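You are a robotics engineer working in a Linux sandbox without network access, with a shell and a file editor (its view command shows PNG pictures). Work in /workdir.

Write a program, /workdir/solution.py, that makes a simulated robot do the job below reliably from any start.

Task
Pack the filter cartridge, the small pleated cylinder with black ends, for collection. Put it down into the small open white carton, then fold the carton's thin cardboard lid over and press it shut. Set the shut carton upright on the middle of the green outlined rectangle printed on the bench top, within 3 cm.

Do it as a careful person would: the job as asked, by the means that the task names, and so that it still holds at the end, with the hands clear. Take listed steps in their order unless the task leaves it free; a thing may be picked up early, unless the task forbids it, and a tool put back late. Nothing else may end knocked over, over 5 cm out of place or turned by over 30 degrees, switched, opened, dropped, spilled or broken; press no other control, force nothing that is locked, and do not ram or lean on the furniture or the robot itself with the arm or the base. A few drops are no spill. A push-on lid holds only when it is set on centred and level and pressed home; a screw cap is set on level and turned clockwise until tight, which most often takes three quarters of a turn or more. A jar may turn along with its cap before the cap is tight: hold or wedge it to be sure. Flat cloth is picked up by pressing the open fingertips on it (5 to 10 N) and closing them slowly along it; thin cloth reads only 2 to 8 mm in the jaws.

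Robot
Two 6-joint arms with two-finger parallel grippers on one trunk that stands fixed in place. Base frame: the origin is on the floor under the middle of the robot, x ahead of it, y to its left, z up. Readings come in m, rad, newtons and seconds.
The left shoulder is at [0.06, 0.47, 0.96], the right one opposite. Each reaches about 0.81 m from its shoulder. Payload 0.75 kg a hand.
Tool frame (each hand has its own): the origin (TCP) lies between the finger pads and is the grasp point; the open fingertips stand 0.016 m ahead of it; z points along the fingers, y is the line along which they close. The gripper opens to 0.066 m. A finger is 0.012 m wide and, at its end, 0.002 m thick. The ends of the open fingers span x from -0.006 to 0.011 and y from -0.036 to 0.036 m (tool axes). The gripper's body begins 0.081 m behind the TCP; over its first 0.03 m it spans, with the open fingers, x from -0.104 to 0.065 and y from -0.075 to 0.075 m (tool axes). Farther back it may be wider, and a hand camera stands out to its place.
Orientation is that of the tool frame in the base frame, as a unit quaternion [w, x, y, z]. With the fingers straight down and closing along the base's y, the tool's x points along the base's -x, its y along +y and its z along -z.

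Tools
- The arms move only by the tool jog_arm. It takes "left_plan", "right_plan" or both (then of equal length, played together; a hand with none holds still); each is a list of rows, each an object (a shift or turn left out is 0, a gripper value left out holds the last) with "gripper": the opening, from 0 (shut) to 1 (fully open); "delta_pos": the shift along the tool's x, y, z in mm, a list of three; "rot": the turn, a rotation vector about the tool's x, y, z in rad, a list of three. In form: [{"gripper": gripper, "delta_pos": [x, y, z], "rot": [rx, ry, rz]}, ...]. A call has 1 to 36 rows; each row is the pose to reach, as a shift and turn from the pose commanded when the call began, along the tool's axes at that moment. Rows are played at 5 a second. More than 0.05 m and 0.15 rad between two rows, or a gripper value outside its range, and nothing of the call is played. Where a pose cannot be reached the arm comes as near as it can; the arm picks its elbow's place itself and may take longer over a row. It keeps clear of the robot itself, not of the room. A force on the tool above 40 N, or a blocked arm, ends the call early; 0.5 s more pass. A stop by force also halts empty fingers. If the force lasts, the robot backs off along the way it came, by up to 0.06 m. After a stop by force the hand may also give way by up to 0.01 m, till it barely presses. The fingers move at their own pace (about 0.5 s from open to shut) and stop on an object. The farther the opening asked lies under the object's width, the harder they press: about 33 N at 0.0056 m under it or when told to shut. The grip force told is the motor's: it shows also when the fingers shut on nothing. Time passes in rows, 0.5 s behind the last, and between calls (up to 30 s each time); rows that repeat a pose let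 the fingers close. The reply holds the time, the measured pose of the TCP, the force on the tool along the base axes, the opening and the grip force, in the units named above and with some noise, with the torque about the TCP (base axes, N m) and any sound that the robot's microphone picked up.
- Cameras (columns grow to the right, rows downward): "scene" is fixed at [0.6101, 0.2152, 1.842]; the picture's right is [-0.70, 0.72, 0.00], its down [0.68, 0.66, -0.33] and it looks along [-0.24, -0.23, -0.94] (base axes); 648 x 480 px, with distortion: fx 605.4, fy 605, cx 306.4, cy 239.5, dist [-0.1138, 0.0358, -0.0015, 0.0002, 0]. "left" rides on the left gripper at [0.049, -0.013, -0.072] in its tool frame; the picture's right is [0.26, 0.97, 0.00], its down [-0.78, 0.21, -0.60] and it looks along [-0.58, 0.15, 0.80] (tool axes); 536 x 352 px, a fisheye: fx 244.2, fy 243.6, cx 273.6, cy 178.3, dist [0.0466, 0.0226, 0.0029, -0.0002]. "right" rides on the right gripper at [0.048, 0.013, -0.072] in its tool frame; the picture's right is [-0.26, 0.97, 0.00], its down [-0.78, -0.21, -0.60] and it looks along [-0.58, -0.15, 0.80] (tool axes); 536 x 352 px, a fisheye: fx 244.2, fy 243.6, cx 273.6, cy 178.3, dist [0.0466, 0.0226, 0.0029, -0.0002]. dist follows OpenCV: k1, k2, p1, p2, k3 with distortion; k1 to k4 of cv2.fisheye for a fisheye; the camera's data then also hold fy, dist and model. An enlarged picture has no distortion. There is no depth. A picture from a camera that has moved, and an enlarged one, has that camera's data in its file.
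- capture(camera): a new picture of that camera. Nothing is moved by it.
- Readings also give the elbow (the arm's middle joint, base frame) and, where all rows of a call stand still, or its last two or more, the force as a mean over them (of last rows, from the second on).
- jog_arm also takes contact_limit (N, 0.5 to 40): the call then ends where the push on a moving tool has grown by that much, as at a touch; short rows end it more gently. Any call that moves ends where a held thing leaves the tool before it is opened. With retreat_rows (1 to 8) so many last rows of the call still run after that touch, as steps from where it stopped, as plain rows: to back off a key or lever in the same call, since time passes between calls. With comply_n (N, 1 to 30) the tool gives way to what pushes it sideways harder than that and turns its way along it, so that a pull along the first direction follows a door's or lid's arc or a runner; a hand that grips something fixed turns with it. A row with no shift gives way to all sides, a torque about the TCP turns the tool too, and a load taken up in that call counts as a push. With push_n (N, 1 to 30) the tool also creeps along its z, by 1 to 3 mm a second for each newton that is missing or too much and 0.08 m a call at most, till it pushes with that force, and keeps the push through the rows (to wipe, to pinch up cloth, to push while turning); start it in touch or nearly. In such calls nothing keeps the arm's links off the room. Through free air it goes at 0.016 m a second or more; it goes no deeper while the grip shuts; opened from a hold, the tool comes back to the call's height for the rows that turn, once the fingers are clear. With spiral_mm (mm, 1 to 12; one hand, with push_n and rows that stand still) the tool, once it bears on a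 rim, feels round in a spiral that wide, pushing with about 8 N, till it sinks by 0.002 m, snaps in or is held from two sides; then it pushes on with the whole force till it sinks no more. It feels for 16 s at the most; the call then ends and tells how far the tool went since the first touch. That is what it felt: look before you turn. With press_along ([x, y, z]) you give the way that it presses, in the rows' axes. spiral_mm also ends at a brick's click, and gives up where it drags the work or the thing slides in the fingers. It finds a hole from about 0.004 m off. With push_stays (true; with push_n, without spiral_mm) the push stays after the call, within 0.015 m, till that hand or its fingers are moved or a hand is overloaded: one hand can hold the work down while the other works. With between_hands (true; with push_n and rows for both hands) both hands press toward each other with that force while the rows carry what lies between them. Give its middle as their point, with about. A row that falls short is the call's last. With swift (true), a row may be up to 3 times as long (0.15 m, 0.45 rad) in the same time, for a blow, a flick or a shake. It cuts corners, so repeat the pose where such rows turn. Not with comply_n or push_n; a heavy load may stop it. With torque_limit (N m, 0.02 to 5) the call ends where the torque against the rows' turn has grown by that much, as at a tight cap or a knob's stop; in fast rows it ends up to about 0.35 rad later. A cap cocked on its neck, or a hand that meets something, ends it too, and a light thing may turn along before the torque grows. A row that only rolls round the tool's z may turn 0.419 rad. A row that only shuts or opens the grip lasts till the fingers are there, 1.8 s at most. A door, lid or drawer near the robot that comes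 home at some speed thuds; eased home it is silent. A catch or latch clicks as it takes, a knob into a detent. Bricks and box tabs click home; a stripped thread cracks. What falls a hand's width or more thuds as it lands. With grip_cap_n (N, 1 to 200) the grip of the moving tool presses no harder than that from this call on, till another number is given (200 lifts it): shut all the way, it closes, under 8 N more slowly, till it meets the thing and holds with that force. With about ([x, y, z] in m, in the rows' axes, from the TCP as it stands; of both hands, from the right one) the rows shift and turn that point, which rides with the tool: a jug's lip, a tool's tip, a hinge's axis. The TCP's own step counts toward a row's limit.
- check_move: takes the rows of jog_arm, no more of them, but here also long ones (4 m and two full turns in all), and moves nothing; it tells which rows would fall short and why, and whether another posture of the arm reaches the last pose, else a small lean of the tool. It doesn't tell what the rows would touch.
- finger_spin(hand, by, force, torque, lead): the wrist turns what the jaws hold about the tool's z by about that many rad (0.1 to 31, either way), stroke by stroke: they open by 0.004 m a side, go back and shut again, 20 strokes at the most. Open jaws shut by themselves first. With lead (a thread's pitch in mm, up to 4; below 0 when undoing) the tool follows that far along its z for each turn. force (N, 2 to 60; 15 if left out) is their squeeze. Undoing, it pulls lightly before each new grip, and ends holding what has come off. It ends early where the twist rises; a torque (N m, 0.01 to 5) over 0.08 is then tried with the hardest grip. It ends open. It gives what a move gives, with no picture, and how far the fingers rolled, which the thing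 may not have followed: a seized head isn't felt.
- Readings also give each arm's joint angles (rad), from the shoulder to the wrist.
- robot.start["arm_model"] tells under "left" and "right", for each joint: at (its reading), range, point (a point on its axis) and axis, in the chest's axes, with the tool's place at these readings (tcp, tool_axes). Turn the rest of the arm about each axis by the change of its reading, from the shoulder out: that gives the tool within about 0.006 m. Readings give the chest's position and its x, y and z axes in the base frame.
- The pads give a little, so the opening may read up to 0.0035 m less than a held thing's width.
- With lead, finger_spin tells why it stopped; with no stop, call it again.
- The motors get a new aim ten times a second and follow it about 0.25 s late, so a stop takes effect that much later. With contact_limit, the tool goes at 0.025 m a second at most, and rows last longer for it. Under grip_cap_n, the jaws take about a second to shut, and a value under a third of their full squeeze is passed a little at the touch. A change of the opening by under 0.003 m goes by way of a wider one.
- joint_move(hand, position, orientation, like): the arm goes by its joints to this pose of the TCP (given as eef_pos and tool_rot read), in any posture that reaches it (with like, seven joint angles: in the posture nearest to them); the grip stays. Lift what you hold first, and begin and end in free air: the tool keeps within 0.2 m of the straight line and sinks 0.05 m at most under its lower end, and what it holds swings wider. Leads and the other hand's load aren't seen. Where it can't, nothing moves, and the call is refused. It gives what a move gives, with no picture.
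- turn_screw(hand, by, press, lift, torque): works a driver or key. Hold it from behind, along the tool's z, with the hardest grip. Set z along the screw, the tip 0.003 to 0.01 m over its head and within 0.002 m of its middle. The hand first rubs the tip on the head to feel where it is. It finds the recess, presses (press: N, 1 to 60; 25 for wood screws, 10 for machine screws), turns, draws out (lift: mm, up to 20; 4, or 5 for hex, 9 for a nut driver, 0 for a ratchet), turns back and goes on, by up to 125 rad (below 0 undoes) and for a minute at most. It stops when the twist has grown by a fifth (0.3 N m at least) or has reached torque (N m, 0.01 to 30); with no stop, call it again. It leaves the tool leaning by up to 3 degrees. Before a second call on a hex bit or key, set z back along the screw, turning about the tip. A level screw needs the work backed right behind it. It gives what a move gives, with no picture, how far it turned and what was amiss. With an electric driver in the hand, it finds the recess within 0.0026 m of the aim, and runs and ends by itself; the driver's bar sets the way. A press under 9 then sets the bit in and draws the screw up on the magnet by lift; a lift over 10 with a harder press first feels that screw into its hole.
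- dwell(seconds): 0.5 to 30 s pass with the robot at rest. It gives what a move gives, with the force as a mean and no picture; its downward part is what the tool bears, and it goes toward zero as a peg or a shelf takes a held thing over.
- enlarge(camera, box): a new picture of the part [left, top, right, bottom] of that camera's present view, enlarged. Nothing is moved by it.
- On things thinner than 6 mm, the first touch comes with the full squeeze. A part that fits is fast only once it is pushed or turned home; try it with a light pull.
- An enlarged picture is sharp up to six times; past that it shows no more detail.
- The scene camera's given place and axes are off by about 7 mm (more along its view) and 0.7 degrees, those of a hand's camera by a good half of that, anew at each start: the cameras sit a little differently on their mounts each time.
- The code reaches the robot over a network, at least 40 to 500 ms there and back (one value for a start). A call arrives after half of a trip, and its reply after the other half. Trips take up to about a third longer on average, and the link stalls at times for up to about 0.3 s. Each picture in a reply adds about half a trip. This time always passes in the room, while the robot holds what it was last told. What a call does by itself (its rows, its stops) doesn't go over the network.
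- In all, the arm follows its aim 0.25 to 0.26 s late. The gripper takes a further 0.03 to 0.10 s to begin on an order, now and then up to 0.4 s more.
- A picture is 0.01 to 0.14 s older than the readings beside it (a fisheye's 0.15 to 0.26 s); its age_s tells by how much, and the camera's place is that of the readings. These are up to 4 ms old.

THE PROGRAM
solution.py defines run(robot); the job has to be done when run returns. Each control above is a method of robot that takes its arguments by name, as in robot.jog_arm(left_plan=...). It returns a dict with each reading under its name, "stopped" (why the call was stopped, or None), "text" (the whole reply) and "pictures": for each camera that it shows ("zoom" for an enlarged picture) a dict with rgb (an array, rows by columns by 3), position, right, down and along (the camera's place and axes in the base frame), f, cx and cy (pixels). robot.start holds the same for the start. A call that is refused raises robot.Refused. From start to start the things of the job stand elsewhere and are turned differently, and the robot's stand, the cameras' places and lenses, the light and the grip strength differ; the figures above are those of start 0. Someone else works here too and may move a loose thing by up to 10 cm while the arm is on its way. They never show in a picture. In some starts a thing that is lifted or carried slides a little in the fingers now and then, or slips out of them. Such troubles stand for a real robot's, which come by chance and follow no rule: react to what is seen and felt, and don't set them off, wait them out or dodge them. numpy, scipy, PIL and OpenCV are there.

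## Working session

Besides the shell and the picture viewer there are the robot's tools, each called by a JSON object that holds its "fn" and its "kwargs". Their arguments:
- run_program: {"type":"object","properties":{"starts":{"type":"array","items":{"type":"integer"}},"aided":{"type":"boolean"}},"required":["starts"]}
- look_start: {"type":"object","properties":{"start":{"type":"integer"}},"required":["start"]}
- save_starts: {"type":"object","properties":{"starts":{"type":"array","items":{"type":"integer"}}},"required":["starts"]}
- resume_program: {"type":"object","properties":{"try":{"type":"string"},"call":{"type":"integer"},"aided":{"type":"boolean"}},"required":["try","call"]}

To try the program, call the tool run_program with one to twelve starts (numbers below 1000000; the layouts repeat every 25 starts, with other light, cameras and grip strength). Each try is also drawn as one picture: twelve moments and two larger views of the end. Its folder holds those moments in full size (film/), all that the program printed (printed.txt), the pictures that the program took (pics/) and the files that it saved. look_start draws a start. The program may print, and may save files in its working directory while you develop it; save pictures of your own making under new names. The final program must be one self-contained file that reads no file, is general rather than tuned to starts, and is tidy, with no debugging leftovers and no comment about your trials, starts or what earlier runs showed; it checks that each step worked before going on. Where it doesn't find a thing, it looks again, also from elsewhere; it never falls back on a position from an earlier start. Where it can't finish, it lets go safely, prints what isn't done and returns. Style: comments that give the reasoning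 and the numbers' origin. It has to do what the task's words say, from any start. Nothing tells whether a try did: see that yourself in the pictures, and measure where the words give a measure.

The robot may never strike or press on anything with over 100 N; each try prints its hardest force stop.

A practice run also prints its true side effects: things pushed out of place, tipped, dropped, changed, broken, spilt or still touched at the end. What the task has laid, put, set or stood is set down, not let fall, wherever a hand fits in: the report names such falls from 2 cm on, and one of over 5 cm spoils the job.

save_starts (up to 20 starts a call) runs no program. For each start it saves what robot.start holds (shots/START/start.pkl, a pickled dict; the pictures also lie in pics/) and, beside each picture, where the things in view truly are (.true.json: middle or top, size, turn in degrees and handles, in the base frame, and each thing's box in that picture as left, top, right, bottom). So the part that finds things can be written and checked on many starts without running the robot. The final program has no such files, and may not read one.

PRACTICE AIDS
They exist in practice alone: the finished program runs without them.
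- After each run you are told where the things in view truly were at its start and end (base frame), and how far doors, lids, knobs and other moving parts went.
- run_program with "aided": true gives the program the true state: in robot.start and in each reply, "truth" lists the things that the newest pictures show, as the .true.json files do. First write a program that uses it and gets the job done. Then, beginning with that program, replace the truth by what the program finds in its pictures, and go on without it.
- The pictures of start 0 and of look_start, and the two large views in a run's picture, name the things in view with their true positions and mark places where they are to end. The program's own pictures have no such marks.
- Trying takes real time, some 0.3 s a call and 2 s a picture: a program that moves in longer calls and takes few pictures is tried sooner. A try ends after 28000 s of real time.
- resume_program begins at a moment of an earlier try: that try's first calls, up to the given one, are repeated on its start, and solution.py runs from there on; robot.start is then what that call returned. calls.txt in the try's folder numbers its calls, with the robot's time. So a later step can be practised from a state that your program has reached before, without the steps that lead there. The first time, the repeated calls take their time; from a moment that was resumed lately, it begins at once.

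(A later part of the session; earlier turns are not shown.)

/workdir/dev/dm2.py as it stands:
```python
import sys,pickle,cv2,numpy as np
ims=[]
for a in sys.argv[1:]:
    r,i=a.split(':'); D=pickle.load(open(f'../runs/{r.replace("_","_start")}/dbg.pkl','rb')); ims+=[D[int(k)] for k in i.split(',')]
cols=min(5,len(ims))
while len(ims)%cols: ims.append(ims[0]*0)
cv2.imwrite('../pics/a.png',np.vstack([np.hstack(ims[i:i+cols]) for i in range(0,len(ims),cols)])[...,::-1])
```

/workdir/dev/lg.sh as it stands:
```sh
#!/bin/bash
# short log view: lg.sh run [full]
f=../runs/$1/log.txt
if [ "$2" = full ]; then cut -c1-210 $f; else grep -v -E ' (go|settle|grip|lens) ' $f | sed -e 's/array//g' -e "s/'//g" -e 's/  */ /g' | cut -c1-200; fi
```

{"fn": "run_program", "kwargs": {"starts": [85,82,76,110,135,91,93,94,96,98,99,77]}}

```text
start 85: the program ran to its end; ended at 242 s after 187 calls; force stops 0; side effects: none; picture: runs/021_start85/film.png
truly, at the start (base frame, m): filter cartridge middle [0.454, 0.163, 0.955], turned -58.0 degrees; small white carton top [0.449, -0.057, 0.934], turned 62.0 degrees; small white carton lid middle [0.404, -0.034, 1.016], turned to 130.0 degrees (shut 0.0, open 150.0); small white carton middle [0.449, -0.057, 0.96], turned 62.0 degrees; green pick-up mark top [0.515, -0.215, 0.93], turned -90.0 degrees
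truly, at the end (base frame, m): small white carton lid middle [0.516, -0.22, 0.992], turned to -0.0 degrees (shut 0.0, open 150.0); small white carton middle [0.515, -0.219, 0.96], turned 58.0 degrees
truly, parts that move: small white carton lid turns from 0 (shut) to 150 (open) degrees: 130 at the start, -0 to 130 on the way, -0 at the end; top right drawer slides from 0 (shut) to 380 (open) mm: 0 at the start, 0 to 0 on the way, 0 at the end; second right drawer slides from 0 (shut) to 380 (open) mm: 0 at the start, 0 to 0 on the way, 0 at the end
Moving the carton with the right hand.
Moving the cartridge with the left hand.
Moving the carton with the right hand.
Putting the cartridge in with the left hand.
Folding the lid over.
Setting the carton on the rectangle.
Done: the shut carton stands 3 mm from the rectangle's middle.

start 82: the program ran to its end; ended at 168 s after 112 calls; force stops 0; side effects: none; picture: runs/021_start82/film.png
truly, at the start (base frame, m): filter cartridge middle [0.363, 0.228, 0.955], turned -45.0 degrees; small white carton top [0.38, 0.12, 0.934], turned -24.0 degrees; small white carton lid middle [0.401, 0.166, 1.016], turned to 130.0 degrees (shut 0.0, open 150.0); small white carton middle [0.38, 0.12, 0.96], turned -24.0 degrees; green pick-up mark top [0.365, -0.165, 0.93], turned -90.0 degrees; ash grey dummy cheese middle [0.57, 0.302, 0.947], turned -90.0 degrees; round dummy cheese middle [0.61, 0.172, 0.954], turned -90.0 degrees; pass tray middle [0.6, 0.127, 0.955], turned -90.0 degrees; flat orange dummy cheese middle [0.7, 0.287, 0.944], turned -90.0 degrees; round dummy cheese middle [0.585, 0.577, 0.963], turned -90.0 degrees; wire rack middle [0.635, 0.507, 0.936], turned -89.0 degrees
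truly, at the end (base frame, m): small white carton top [0.366, -0.162, 0.934], turned 76.0 degrees; small white carton lid middle [0.368, -0.162, 0.992], turned to -0.0 degrees (shut 0.0, open 150.0); small white carton middle [0.366, -0.162, 0.96], turned 76.0 degrees; green pick-up mark top [0.365, -0.165, 0.93], turned -90.0 degrees; round dummy cheese middle [0.585, 0.577, 0.963], turned -90.0 degrees; ash grey dummy cheese middle [0.57, 0.302, 0.947], turned -90.0 degrees; wire rack middle [0.635, 0.507, 0.936], turned -89.0 degrees
truly, parts that move: small white carton lid turns from 0 (shut) to 150 (open) degrees: 130 at the start, -0 to 130.4 on the way, -0 at the end; top right drawer slides from 0 (shut) to 380 (open) mm: 0 at the start, 0 to 0 on the way, 0 at the end; second right drawer slides from 0 (shut) to 380 (open) mm: 0 at the start, 0 to 0 on the way, 0 at the end
Moving the carton with the left hand.
Putting the cartridge in with the left hand.
Folding the lid over.
Setting the carton on the rectangle.
Done: the shut carton stands 2 mm from the rectangle's middle.

start 76: the program ran to its end; ended at 176 s after 105 calls; force stops 0; side effects: none; picture: runs/021_start76/film.png
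truly, at the start (base frame, m): filter cartridge middle [0.394, 0.149, 0.955], turned 145.0 degrees; small white carton top [0.299, 0.048, 0.934], turned -74.0 degrees; small white carton lid middle [0.347, 0.062, 1.016], turned to 130.0 degrees (shut 0.0, open 150.0); small white carton middle [0.299, 0.048, 0.96], turned -74.0 degrees; green pick-up mark top [0.365, -0.165, 0.93], turned -90.0 degrees; undersized dummy cheese middle [0.546, -0.11, 0.947], turned -90.0 degrees; reject tray middle [0.546, -0.15, 0.955], turned -90.0 degrees; ash grey dummy cheese middle [0.516, 0.265, 0.947], turned -90.0 degrees; pass tray middle [0.546, 0.09, 0.955], turned -90.0 degrees; round dummy cheese middle [0.556, 0.135, 0.954], turned -90.0 degrees; top right drawer middle [0.429, 0.005, 0.798], slid to 0.0 (shut 0.0, open 0.38)
truly, at the end (base frame, m): small white carton top [0.365, -0.166, 0.934], turned 76.0 degrees; small white carton lid middle [0.366, -0.167, 0.992], turned to -0.0 degrees (shut 0.0, open 150.0); small white carton middle [0.365, -0.166, 0.96], turned 76.0 degrees; green pick-up mark top [0.365, -0.165, 0.93], turned -90.0 degrees; round dummy cheese middle [0.531, 0.54, 0.963], turned -90.0 degrees; wire rack middle [0.581, 0.47, 0.936], turned -89.0 degrees; tall white dummy cheese middle [0.506, 0.69, 0.959], turned -90.0 degrees; ash grey dummy cheese middle [0.516, 0.265, 0.947], turned -90.0 degrees; round dummy cheese middle [0.631, 0.535, 0.962], turned -60.0 degrees
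truly, parts that move: small white carton lid turns from 0 (shut) to 150 (open) degrees: 130 at the start, -0 to 130.2 on the way, -0 at the end; top right drawer slides from 0 (shut) to 380 (open) mm: 0 at the start, 0 to 0 on the way, 0 at the end; second right drawer slides from 0 (shut) to 380 (open) mm: 0 at the start, 0 to 0 on the way, 0 at the end
Moving the carton with the left hand.
Putting the cartridge in with the left hand.
Folding the lid over.
Setting the carton on the rectangle.
Done: the shut carton stands 2 mm from the rectangle's middle.

start 110: the program ran to its end; ended at 308 s after 202 calls; force stops 0; side effects: none; picture: runs/021_start110/film.png
truly, at the start (base frame, m): filter cartridge middle [0.454, 0.163, 0.955], turned -58.0 degrees; small white carton top [0.449, -0.057, 0.934], turned 62.0 degrees; small white carton lid middle [0.404, -0.034, 1.016], turned to 130.0 degrees (shut 0.0, open 150.0); small white carton middle [0.449, -0.057, 0.96], turned 62.0 degrees; green pick-up mark top [0.515, -0.215, 0.93], turned -90.0 degrees
truly, at the end (base frame, m): small white carton lid middle [0.513, -0.225, 0.992], turned to -0.0 degrees (shut 0.0, open 150.0); small white carton middle [0.512, -0.224, 0.96], turned 59.0 degrees
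truly, parts that move: small white carton lid turns from 0 (shut) to 150 (open) degrees: 130 at the start, -0 to 130.4 on the way, -0 at the end; top right drawer slides from 0 (shut) to 380 (open) mm: 0 at the start, 0 to 0 on the way, 0 at the end; second right drawer slides from 0 (shut) to 380 (open) mm: 0 at the start, 0 to 0 on the way, 0 at the end
Moving the carton with the right hand.
Moving the carton with the right hand.
Moving the cartridge with the left hand.
Moving the carton with the right hand.
Putting the cartridge in with the left hand.
Folding the lid over.
Setting the carton on the rectangle.
Done: the shut carton stands 10 mm from the rectangle's middle.

start 135: the program ran to its end; ended at 377 s after 264 calls; force stops 0; side effects: none; picture: runs/021_start135/film.png
truly, at the start (base frame, m): filter cartridge middle [0.454, 0.163, 0.955], turned -58.0 degrees; small white carton top [0.449, -0.057, 0.934], turned 62.0 degrees; small white carton lid middle [0.404, -0.034, 1.016], turned to 130.0 degrees (shut 0.0, open 150.0); small white carton middle [0.449, -0.057, 0.96], turned 62.0 degrees; green pick-up mark top [0.515, -0.215, 0.93], turned -90.0 degrees
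truly, at the end (base frame, m): small white carton lid middle [0.511, -0.215, 0.992], turned to -0.0 degrees (shut 0.0, open 150.0); small white carton middle [0.51, -0.214, 0.96], turned 58.0 degrees
truly, parts that move: small white carton lid turns from 0 (shut) to 150 (open) degrees: 130 at the start, -0 to 130.6 on the way, -0 at the end; top right drawer slides from 0 (shut) to 380 (open) mm: 0 at the start, 0 to 0 on the way, 0 at the end; second right drawer slides from 0 (shut) to 380 (open) mm: 0 at the start, 0 to 0 on the way, 0 at the end
Moving the carton with the right hand.
Looking again: the right hand does not find the carton where it was.
Moving the carton with the left hand.
Putting the cartridge in with the left hand.
Moving the carton with the left hand.
Folding the lid over.
Looking again: the right arm cannot swing there: it found no way there; nothing moved.
Folding the lid over.
Looking again: the right arm cannot swing there: it found no way there; nothing moved.
Moving the carton with the left hand.
Folding the lid over.
Setting the carton on the rectangle.
Done: the shut carton stands 4 mm from the rectangle's middle.

start 91: the program ran to its end; ended at 231 s after 140 calls; force stops 0; side effects: none; picture: runs/021_start91/film.png
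truly, at the start (base frame, m): filter cartridge middle [0.397, 0.133, 0.955], turned 79.0 degrees; small white carton top [0.466, 0.034, 0.934], turned -171.0 degrees; small white carton lid middle [0.474, -0.016, 1.016], turned to 130.0 degrees (shut 0.0, open 150.0); small white carton middle [0.466, 0.034, 0.96], turned -171.0 degrees; green pick-up mark top [0.415, -0.115, 0.93], turned -90.0 degrees; undersized dummy cheese middle [0.603, -0.06, 0.947], turned -90.0 degrees; reject tray middle [0.603, -0.1, 0.955], turned -90.0 degrees; pass tray middle [0.603, 0.14, 0.955], turned -90.0 degrees; round dummy cheese middle [0.613, 0.185, 0.954], turned -90.0 degrees; ash grey dummy cheese middle [0.573, 0.315, 0.947], turned -90.0 degrees; top right drawer middle [0.479, 0.055, 0.798], slid to 0.0 (shut 0.0, open 0.38)
truly, at the end (base frame, m): small white carton top [0.414, -0.113, 0.934], turned 76.0 degrees; small white carton lid middle [0.415, -0.113, 0.992], turned to -0.0 degrees (shut 0.0, open 150.0); small white carton middle [0.414, -0.113, 0.96], turned 76.0 degrees; green pick-up mark top [0.415, -0.115, 0.93], turned -90.0 degrees; round dummy cheese middle [0.588, 0.59, 0.963], turned -90.0 degrees; ash grey dummy cheese middle [0.573, 0.315, 0.947], turned -90.0 degrees; wire rack middle [0.638, 0.52, 0.936], turned -89.0 degrees; tall white dummy cheese middle [0.563, 0.74, 0.959], turned -90.0 degrees
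truly, parts that move: small white carton lid turns from 0 (shut) to 150 (open) degrees: 130 at the start, -0 to 131.6 on the way, -0 at the end; top right drawer slides from 0 (shut) to 380 (open) mm: 0 at the start, 0 to 0 on the way, 0 at the end; second right drawer slides from 0 (shut) to 380 (open) mm: 0 at the start, 0 to 0 on the way, 0 at the end
Moving the carton with the left hand.
Putting the cartridge in with the left hand.
Moving the carton with the left hand.
Folding the lid over.
Setting the carton on the rectangle.
Done: the shut carton stands 1 mm from the rectangle's middle.

start 93: the program ran to its end; ended at 171 s after 121 calls; force stops 0; side effects: none; picture: runs/021_start93/film.png
truly, at the start (base frame, m): filter cartridge middle [0.295, 0.178, 0.955], turned 17.0 degrees; small white carton top [0.322, -0.065, 0.934], turned 81.0 degrees; small white carton lid middle [0.272, -0.057, 1.016], turned to 130.0 degrees (shut 0.0, open 150.0); small white carton middle [0.322, -0.065, 0.96], turned 81.0 degrees; green pick-up mark top [0.365, -0.265, 0.93], turned -90.0 degrees; ash grey dummy cheese middle [0.528, 0.165, 0.947], turned -90.0 degrees; undersized dummy cheese middle [0.558, -0.21, 0.947], turned -90.0 degrees; reject tray middle [0.558, -0.25, 0.955], turned -90.0 degrees; round dummy cheese middle [0.568, 0.035, 0.954], turned -90.0 degrees; pass tray middle [0.558, -0.01, 0.955], turned -90.0 degrees; top right drawer middle [0.429, -0.095, 0.798], slid to 0.0 (shut 0.0, open 0.38); flat orange dummy cheese middle [0.658, 0.15, 0.944], turned -90.0 degrees
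truly, at the end (base frame, m): small white carton top [0.365, -0.263, 0.934], turned 60.0 degrees; small white carton lid middle [0.366, -0.264, 0.992], turned to -0.0 degrees (shut 0.0, open 150.0); small white carton middle [0.365, -0.263, 0.96], turned 60.0 degrees; green pick-up mark top [0.365, -0.265, 0.93], turned -90.0 degrees; round dummy cheese middle [0.543, 0.44, 0.963], turned -90.0 degrees; tall white dummy cheese middle [0.518, 0.59, 0.959], turned -90.0 degrees; wire rack middle [0.593, 0.37, 0.936], turned -89.0 degrees; reject tray middle [0.558, -0.25, 0.955], turned -90.0 degrees; round dummy cheese middle [0.643, 0.435, 0.962], turned -60.0 degrees; undersized dummy cheese middle [0.558, -0.21, 0.947], turned -90.0 degrees; ash grey dummy cheese middle [0.528, 0.165, 0.947], turned -90.0 degrees
truly, parts that move: small white carton lid turns from 0 (shut) to 150 (open) degrees: 130 at the start, -0 to 130.5 on the way, -0 at the end; top right drawer slides from 0 (shut) to 380 (open) mm: 0 at the start, 0 to 0 on the way, 0 at the end; second right drawer slides from 0 (shut) to 380 (open) mm: 0 at the start, 0 to 0 on the way, 0 at the end
Moving the carton with the right hand.
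Looking again: the right hand does not find the carton where it was.
Moving the carton with the right hand.
Putting the cartridge in with the left hand.
Folding the lid over.
Setting the carton on the rectangle.
Done: the shut carton stands 2 mm from the rectangle's middle.

start 94: the program ran to its end; ended at 208 s after 132 calls; force stops 0; side effects: none; picture: runs/021_start94/film.png
truly, at the start (base frame, m): filter cartridge middle [0.347, 0.213, 0.955], turned -59.0 degrees; small white carton top [0.454, 0.11, 0.934], turned -18.0 degrees; small white carton lid middle [0.469, 0.158, 1.016], turned to 130.0 degrees (shut 0.0, open 150.0); small white carton middle [0.454, 0.11, 0.96], turned -18.0 degrees; green pick-up mark top [0.415, -0.215, 0.93], turned -90.0 degrees; ash grey dummy cheese middle [0.581, 0.215, 0.947], turned -90.0 degrees; round dummy cheese middle [0.621, 0.085, 0.954], turned -90.0 degrees; pass tray middle [0.611, 0.04, 0.955], turned -90.0 degrees; top right drawer middle [0.479, -0.045, 0.798], slid to 0.0 (shut 0.0, open 0.38)
truly, at the end (base frame, m): small white carton top [0.414, -0.214, 0.934], turned 60.0 degrees; small white carton lid middle [0.416, -0.215, 0.992], turned to -0.0 degrees (shut 0.0, open 150.0); small white carton middle [0.414, -0.214, 0.96], turned 60.0 degrees; green pick-up mark top [0.415, -0.215, 0.93], turned -90.0 degrees; round dummy cheese middle [0.596, 0.49, 0.963], turned -90.0 degrees; tall white dummy cheese middle [0.571, 0.64, 0.959], turned -90.0 degrees; wire rack middle [0.646, 0.42, 0.936], turned -89.0 degrees; ash grey dummy cheese middle [0.581, 0.215, 0.947], turned -90.0 degrees; round dummy cheese middle [0.696, 0.485, 0.962], turned -60.0 degrees
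truly, parts that move: small white carton lid turns from 0 (shut) to 150 (open) degrees: 130 at the start, -0 to 130 on the way, -0 at the end; top right drawer slides from 0 (shut) to 380 (open) mm: 0 at the start, 0 to 0 on the way, 0 at the end; second right drawer slides from 0 (shut) to 380 (open) mm: 0 at the start, 0 to 0 on the way, 0 at the end
Moving the carton with the left hand.
Looking again: the left hand does not find the carton where it was.
Moving the carton with the left hand.
Putting the cartridge in with the left hand.
Folding the lid over.
Setting the carton on the rectangle.
Done: the shut carton stands 2 mm from the rectangle's middle.

start 96: the program ran to its end; ended at 158 s after 104 calls; force stops 0; side effects: none; picture: runs/021_start96/film.png
truly, at the start (base frame, m): filter cartridge middle [0.28, 0.019, 0.955], turned 35.0 degrees; small white carton top [0.418, 0.078, 0.934], turned 118.0 degrees; small white carton lid middle [0.374, 0.054, 1.016], turned to 130.0 degrees (shut 0.0, open 150.0); small white carton middle [0.418, 0.078, 0.96], turned 118.0 degrees; green pick-up mark top [0.365, -0.165, 0.93], turned -90.0 degrees; undersized dummy cheese middle [0.6, -0.135, 0.947], turned -90.0 degrees; top right drawer middle [0.429, 0.005, 0.798], slid to 0.0 (shut 0.0, open 0.38); ash grey dummy cheese middle [0.57, 0.24, 0.947], turned -90.0 degrees; reject tray middle [0.6, -0.175, 0.955], turned -90.0 degrees; pass tray middle [0.6, 0.065, 0.955], turned -90.0 degrees; round dummy cheese middle [0.61, 0.11, 0.954], turned -90.0 degrees
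truly, at the end (base frame, m): small white carton top [0.366, -0.168, 0.934], turned 75.0 degrees; small white carton lid middle [0.367, -0.169, 0.992], turned to -0.0 degrees (shut 0.0, open 150.0); small white carton middle [0.366, -0.168, 0.96], turned 75.0 degrees; green pick-up mark top [0.365, -0.165, 0.93], turned -90.0 degrees; round dummy cheese middle [0.585, 0.515, 0.963], turned -90.0 degrees; tall white dummy cheese middle [0.56, 0.665, 0.959], turned -90.0 degrees; wire rack middle [0.635, 0.445, 0.936], turned -89.0 degrees; ash grey dummy cheese middle [0.57, 0.24, 0.947], turned -90.0 degrees; round dummy cheese middle [0.685, 0.51, 0.962], turned -60.0 degrees
truly, parts that move: small white carton lid turns from 0 (shut) to 150 (open) degrees: 130 at the start, -0 to 130.4 on the way, -0 at the end; top right drawer slides from 0 (shut) to 380 (open) mm: 0 at the start, 0 to 0 on the way, 0 at the end; second right drawer slides from 0 (shut) to 380 (open) mm: 0 at the start, 0 to 0 on the way, 0 at the end
Moving the carton with the left hand.
Putting the cartridge in with the left hand.
Folding the lid over.
Setting the carton on the rectangle.
Done: the shut carton stands 4 mm from the rectangle's middle.

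start 98: the program ran to its end; ended at 857 s after 722 calls; force stops 0; side effects: none; picture: runs/021_start98/film.png
truly, at the start (base frame, m): filter cartridge middle [0.325, 0.148, 0.955], turned -62.0 degrees; small white carton top [0.296, 0.075, 0.934], turned -5.0 degrees; small white carton lid middle [0.3, 0.125, 1.016], turned to 130.0 degrees (shut 0.0, open 150.0); small white carton middle [0.296, 0.075, 0.96], turned -5.0 degrees; green pick-up mark top [0.365, -0.165, 0.93], turned -90.0 degrees; ash grey dummy cheese middle [0.515, 0.265, 0.947], turned -90.0 degrees; round dummy cheese middle [0.555, 0.135, 0.954], turned -90.0 degrees; pass tray middle [0.545, 0.09, 0.955], turned -90.0 degrees; flat orange dummy cheese middle [0.645, 0.25, 0.944], turned -90.0 degrees; top right drawer middle [0.429, 0.005, 0.798], slid to 0.0 (shut 0.0, open 0.38); undersized dummy cheese middle [0.545, -0.11, 0.947], turned -90.0 degrees; wire rack middle [0.58, 0.47, 0.936], turned -89.0 degrees
truly, at the end (base frame, m): filter cartridge middle [0.325, 0.148, 0.955], turned -62.0 degrees; small white carton top [0.295, 0.076, 0.934], turned -4.0 degrees; small white carton lid middle [0.298, 0.126, 1.016], turned to 130.0 degrees (shut 0.0, open 150.0); small white carton middle [0.295, 0.076, 0.96], turned -4.0 degrees; green pick-up mark top [0.365, -0.165, 0.93], turned -90.0 degrees; round dummy cheese middle [0.53, 0.54, 0.963], turned -90.0 degrees; wire rack middle [0.58, 0.47, 0.936], turned -89.0 degrees; tall white dummy cheese middle [0.505, 0.69, 0.959], turned -90.0 degrees; ash grey dummy cheese middle [0.515, 0.265, 0.947], turned -90.0 degrees; round dummy cheese middle [0.63, 0.535, 0.962], turned -60.0 degrees
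truly, parts that move: small white carton lid turns from 0 (shut) to 150 (open) degrees: 130 at the start, 130 to 130 on the way, 130 at the end; top right drawer slides from 0 (shut) to 380 (open) mm: 0 at the start, 0 to 0 on the way, 0 at the end; second right drawer slides from 0 (shut) to 380 (open) mm: 0 at the start, 0 to 0 on the way, 0 at the end
n: the left hand does not find the cartridge where it was.
Putting the cartridge in with the left hand.
Looking again: the left hand does not find the cartridge where it was.
Putting the cartridge in with the left hand.
Looking again: the left hand does not find the cartridge where it was.
Putting the cartridge in with the left hand.
Looking again: the left hand does not find the cartridge where it was.
Putting the cartridge in with the left hand.
Looking again: the left hand does not find the cartridge where it was.
Putting the cartridge in with the left hand.
Looking again: the left hand does not find the cartridge where it was.
Putting the cartridge in with the left hand.
Looking again: the left hand does not find the cartridge where it was.
Putting the cartridge in with the left hand.
Looking again: the left hand does not find the cartridge where it was.
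Putting the cartridge in with the left hand.
Looking again: the left hand does not find the cartridge where it was.
Putting the cartridge in with the left hand.
Looking again: the left hand does not find the cartridge where it was.
Putting the cartridge in with the left hand.
Looking again: the left hand does not find the cartridge where it was.
Putting the cartridge in with the left hand.
Looking again: the left hand does not find the cartridge where it was.
Putting the cartridge in with the left hand.
Looking again: the left hand does not find the cartridge where it was.
Putting the cartridge in with the left hand.
Looking again: the left hand does not find the cartridge where it was.
Putting the cartridge in with the left hand.
Looking again: the left hand does not find the cartridge where it was.
Putting the cartridge in with the left hand.
Looking again: the left hand does not find the cartridge where it was.
Putting the cartridge in with the left hand.
Looking again: the left hand does not find the cartridge where it was.
Putting the cartridge in with the left hand.
Looking again: the left hand does not find the cartridge where it was.
Putting the cartridge in with the left hand.
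Looking again: the left hand does not find the cartridge where it was.
Putting the cartridge in with the left hand.
Looking again: the left hand does not find the cartridge where it was.
Putting the cartridge in with the left hand.
Looking again: the left hand does not find the cartridge where it was.
Not finished: the cartridge is not in the carton; the lid is not shut; the carton is not on the middle of the rectangle.

start 99: the program ran to its end; ended at 164 s after 122 calls; force stops 0; side effects: none; picture: runs/021_start99/film.png
truly, at the start (base frame, m): filter cartridge middle [0.341, 0.195, 0.955], turned -159.0 degrees; small white carton top [0.351, -0.015, 0.934], turned -175.0 degrees; small white carton lid middle [0.355, -0.065, 1.016], turned to 130.0 degrees (shut 0.0, open 150.0); small white carton middle [0.351, -0.015, 0.96], turned -175.0 degrees; green pick-up mark top [0.415, -0.115, 0.93], turned -90.0 degrees; reject tray middle [0.597, -0.1, 0.955], turned -90.0 degrees; undersized dummy cheese middle [0.597, -0.06, 0.947], turned -90.0 degrees; pass tray middle [0.597, 0.14, 0.955], turned -90.0 degrees; round dummy cheese middle [0.607, 0.185, 0.954], turned -90.0 degrees; ash grey dummy cheese middle [0.567, 0.315, 0.947], turned -90.0 degrees; top right drawer middle [0.479, 0.055, 0.798], slid to 0.0 (shut 0.0, open 0.38)
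truly, at the end (base frame, m): small white carton top [0.414, -0.114, 0.934], turned 90.0 degrees; small white carton lid middle [0.416, -0.114, 0.992], turned to -0.0 degrees (shut 0.0, open 150.0); small white carton middle [0.414, -0.114, 0.96], turned 90.0 degrees; green pick-up mark top [0.415, -0.115, 0.93], turned -90.0 degrees; round dummy cheese middle [0.582, 0.59, 0.963], turned -90.0 degrees; ash grey dummy cheese middle [0.567, 0.315, 0.947], turned -90.0 degrees; wire rack middle [0.632, 0.52, 0.936], turned -89.0 degrees
truly, parts that move: small white carton lid turns from 0 (shut) to 150 (open) degrees: 130 at the start, -0 to 130.4 on the way, -0 at the end; top right drawer slides from 0 (shut) to 380 (open) mm: 0 at the start, 0 to 0 on the way, 0 at the end; second right drawer slides from 0 (shut) to 380 (open) mm: 0 at the start, 0 to 0 on the way, 0 at the end
Moving the carton with the left hand.
Putting the cartridge in with the left hand.
Looking again: the left hand does not find the cartridge where it was.
Putting the cartridge in with the left hand.
Folding the lid over.
Setting the carton on the rectangle.
Done: the shut carton stands 1 mm from the rectangle's middle.

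start 77: the program ran to its end; ended at 186 s after 116 calls; force stops 0; side effects: none; picture: runs/021_start77/film.png
truly, at the start (base frame, m): filter cartridge middle [0.384, 0.24, 0.955], turned -179.0 degrees; small white carton top [0.429, -0.004, 0.934], turned -57.0 degrees; small white carton lid middle [0.471, 0.023, 1.016], turned to 130.0 degrees (shut 0.0, open 150.0); small white carton middle [0.429, -0.004, 0.96], turned -57.0 degrees; green pick-up mark top [0.465, -0.165, 0.93], turned -90.0 degrees
truly, at the end (base frame, m): small white carton lid middle [0.471, -0.165, 0.992], turned to -0.0 degrees (shut 0.0, open 150.0); small white carton middle [0.472, -0.164, 0.96], turned -13.0 degrees; green pick-up mark top [0.465, -0.165, 0.93], turned -90.0 degrees
truly, parts that move: small white carton lid turns from 0 (shut) to 150 (open) degrees: 130 at the start, -0 to 130.2 on the way, -0 at the end; top right drawer slides from 0 (shut) to 380 (open) mm: 0 at the start, 0 to 0 on the way, 0 at the end; second right drawer slides from 0 (shut) to 380 (open) mm: 0 at the start, 0 to 0 on the way, 0 at the end
Moving the carton with the left hand.
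Putting the cartridge in with the left hand.
Folding the lid over.
Setting the carton on the rectangle.
Done: the shut carton stands 7 mm from the rectangle's middle.
```

```bash
cd /workdir/dev; ./lg.sh 021_start98 | cut -c1-170 | head -60; ./lg.sh 021_start98 | grep -c "aim"; ./lg.sh 021_start98 | grep "aim" | tail -12 | cut -c1-150
```

```text
 2.7 fit_lid 0 130 0.62
 2.7 fit_cart 1 bench False 0.23 1.00
 2.7 fit_cart 2 bench False 0.05 0.25
 2.7 fit_cart 3 bench False 0.20 0.96
 2.7 fit_cart 4 bench False 0.08 0.45
 2.7 fit_cart 5 bench False 0.19 1.00
 2.7 fit_cart 6 inside True 0.15 0.80
 29.9 aim 7 left carton True 0.59 d [-10.4 -15.1 6.7] shift [ 1.8 4.4 -3. ] twist [ 2.7 -1.2 2.8]
 32.4 fit_cart 8 bench True 0.64 1.00
 37.3 SURVEY carton [292.8 75.7] -5 130 cart [323. 147.9] True packed False shut False mark [ 361.7 -165.5] 
 37.3 plan cartridge 11 24 0.2s (left, w36, tilt -15, cost 0.9, to, ([292.8, 75.7]), 25, n, 23, h 16)
 37.3 >> Putting the cartridge in with the left hand.
 43.4 aim 9 left cartridge True 0.57 d [-0.4 -9.4 1.5] shift [ 2.8 6.2 -2.8] twist [3. 0.2 0. ]
 47.3 aim 10 left cartridge False 0.10 d [ 5.8 11.9 -4.3] shift [ 2.8 6.2 -2.8] twist [3. 0.2 0. ]
 47.3 >> Looking again: the left hand does not find the cartridge where it was.
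 52.1 fit_lid 11 130 0.62
 52.1 fit_cart 12 bench True 0.17 0.38
 52.1 fit_cart 13 bench False 0.22 1.00
 52.1 fit_cart 14 bench False 0.02 0.22
 52.1 fit_cart 15 bench False 0.21 0.99
 52.1 fit_cart 16 bench False 0.14 0.82
 52.1 fit_cart 17 bench False 0.05 0.18
 52.1 fit_cart 18 inside False 0.00 0.00
 64.4 aim 19 left carton True 0.61 d [ -7.4 -10.9 2.2] shift [ 1.5 4.7 -1.3] twist [ 3.1 -1.3 2.9]
 66.5 fit_cart 20 bench True 0.63 1.00
 71.2 SURVEY carton [291.8 76.5] -4 130 cart [322.6 149.8] True packed False shut False mark [ 361.7 -165.5] 
 71.2 plan cartridge 13 24 0.2s (left, w36, tilt -15, cost 1.5, to, ([291.8, 76.5]), 26, n, 23, h 16)
 71.2 >> Putting the cartridge in with the left hand.
 77.2 aim 21 left cartridge True 0.54 d [ -0.5 -10.8 3.3] shift [ 2.9 7.7 -2.9] twist [ 3.1 0.4 -0. ]
 81.3 aim 22 left cartridge False 0.12 d [-1.7 13.5 -3.6] shift [ 2.9 7.7 -2.9] twist [ 3.1 0.4 -0. ]
 81.3 >> Looking again: the left hand does not find the cartridge where it was.
 86.0 fit_lid 23 130 0.63
 86.0 fit_cart 24 bench True 0.17 0.38
 86.0 fit_cart 25 bench False 0.22 1.00
 86.0 fit_cart 26 bench False 0.07 0.25
 86.0 fit_cart 27 bench False 0.19 0.99
 86.0 fit_cart 28 bench False 0.07 0.38
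 86.0 fit_cart 29 bench False 0.14 0.80
 86.0 fit_cart 30 inside True 0.15 0.84
 98.2 aim 31 left carton True 0.59 d [-7. -8.6 2.3] shift [ 1.9 4.4 -1.8] twist [ 2.9 -1.2 2.9]
100.4 fit_cart 32 bench True 0.64 1.00
105.0 SURVEY carton [291.8 76.5] -4 130 cart [322.7 149.2] True packed False shut False mark [ 361.7 -165.5] 
105.0 plan cartridge 12 24 0.2s (left, w36, tilt -15, cost 2.2, to, ([291.8, 76.5]), 26, n, 23, h 16)
105.0 >> Putting the cartridge in with the left hand.
111.3 aim 33 left cartridge True 0.53 d [ -0.3 -10.5 2.2] shift [ 2.1 7.5 -2.2] twist [ 3. -0. -0.]
115.2 aim 34 left cartridge False 0.10 d [ 2.7 15.3 -4.7] shift [ 2.1 7.5 -2.2] twist [ 3. -0. -0.]
115.2 >> Looking again: the left hand does not find the cartridge where it was.
120.1 fit_lid 35 130 0.62
120.1 fit_cart 36 bench True 0.17 0.38
120.1 fit_cart 37 bench False 0.27 1.00
120.1 fit_cart 38 bench False 0.02 0.22
120.1 fit_cart 39 bench False 0.21 0.99
120.1 fit_cart 40 bench False 0.07 0.38
120.1 fit_cart 41 bench False 0.18 1.00
120.1 fit_cart 42 inside False 0.00 0.00
133.0 aim 43 left carton True 0.60 d [-7.5 -9.1 2.9] shift [ 1.6 4.5 -1.4] twist [ 3.1 -1.2 2.8]
135.0 fit_cart 44 bench True 0.64 1.00
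139.7 SURVEY carton [291.8 76.5] -4 130 cart [322.6 149.4] True packed False shut False mark [ 361.7 -165.5] 
139.7 plan cartridge 13 24 0.2s (left, w36, tilt -15, cost 2.9, to, ([291.8, 76.5]), 26, n, 23, h 16)
139.7 >> Putting the cartridge in with the left hand.
72
728.0 aim 247 left carton True 0.59 d [-7.6 -9.3 2.7] shift [ 1.7 4.6 -1.7] twist [ 3. -1.3 2.8]
741.2 aim 249 left cartridge True 0.53 d [ -0.4 -10.2 2.1] shift [ 1.9 8.5 -2.3] twist [ 2.5 -0. 0. ]
745.3 aim 250 left cartridge False 0.09 d [ 8.9 11. 4. ] shift [ 1.9 8.5 -2.3] twist [ 2.5 -0. 0. ]
763.7 aim 259 left carton True 0.59 d [-7.9 -8. 2.7] shift [ 1.8 4.4 -1.4] twist [ 3.1 -1.2 2.8]
776.9 aim 261 left cartridge True 0.55 d [ -0.1 -10.8 3.3] shift [ 2.5 7.2 -2.9] twist [ 3.2 0.2 -0. ]
780.9 aim 262 left cartridge False 0.10 d [1.3 6.9 1.7] shift [ 2.5 7.2 -2.9] twist [ 3.2 0.2 -0. ]
798.8 aim 271 left carton True 0.59 d [-7.3 -9.6 2. ] shift [ 1.8 4.5 -1.2] twist [ 3.1 -1.1 2.8]
812.0 aim 273 left cartridge True 0.55 d [ -0.2 -10.1 2.9] shift [ 2.2 8.4 -2.6] twist [2.5 0.1 0. ]
815.9 aim 274 left cartridge False 0.11 d [ 1.6 10.4 2.3] shift [ 2.2 8.4 -2.6] twist [2.5 0.1 0. ]
834.4 aim 283 left carton True 0.59 d [-7.6 -8.2 2.3] shift [ 1.9 4.3 -1.1] twist [ 3.1 -1.1 2.8]
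847.7 aim 285 left cartridge True 0.54 d [ -0.2 -11. 2.9] shift [ 2.1 8.3 -2.2] twist [ 2.8 -0. 0. ]
851.7 aim 286 left cartridge False 0.11 d [ 7.3 14.8 -0.5] shift [ 2.1 8.3 -2.2] twist [ 2.8 -0. 0. ]
```

```bash
cd /workdir/dev; python dm2.py 021_98:0,1,2,3,4,5,6,7,8,9,10,11,12,13,14
```

```text
(no output)
```

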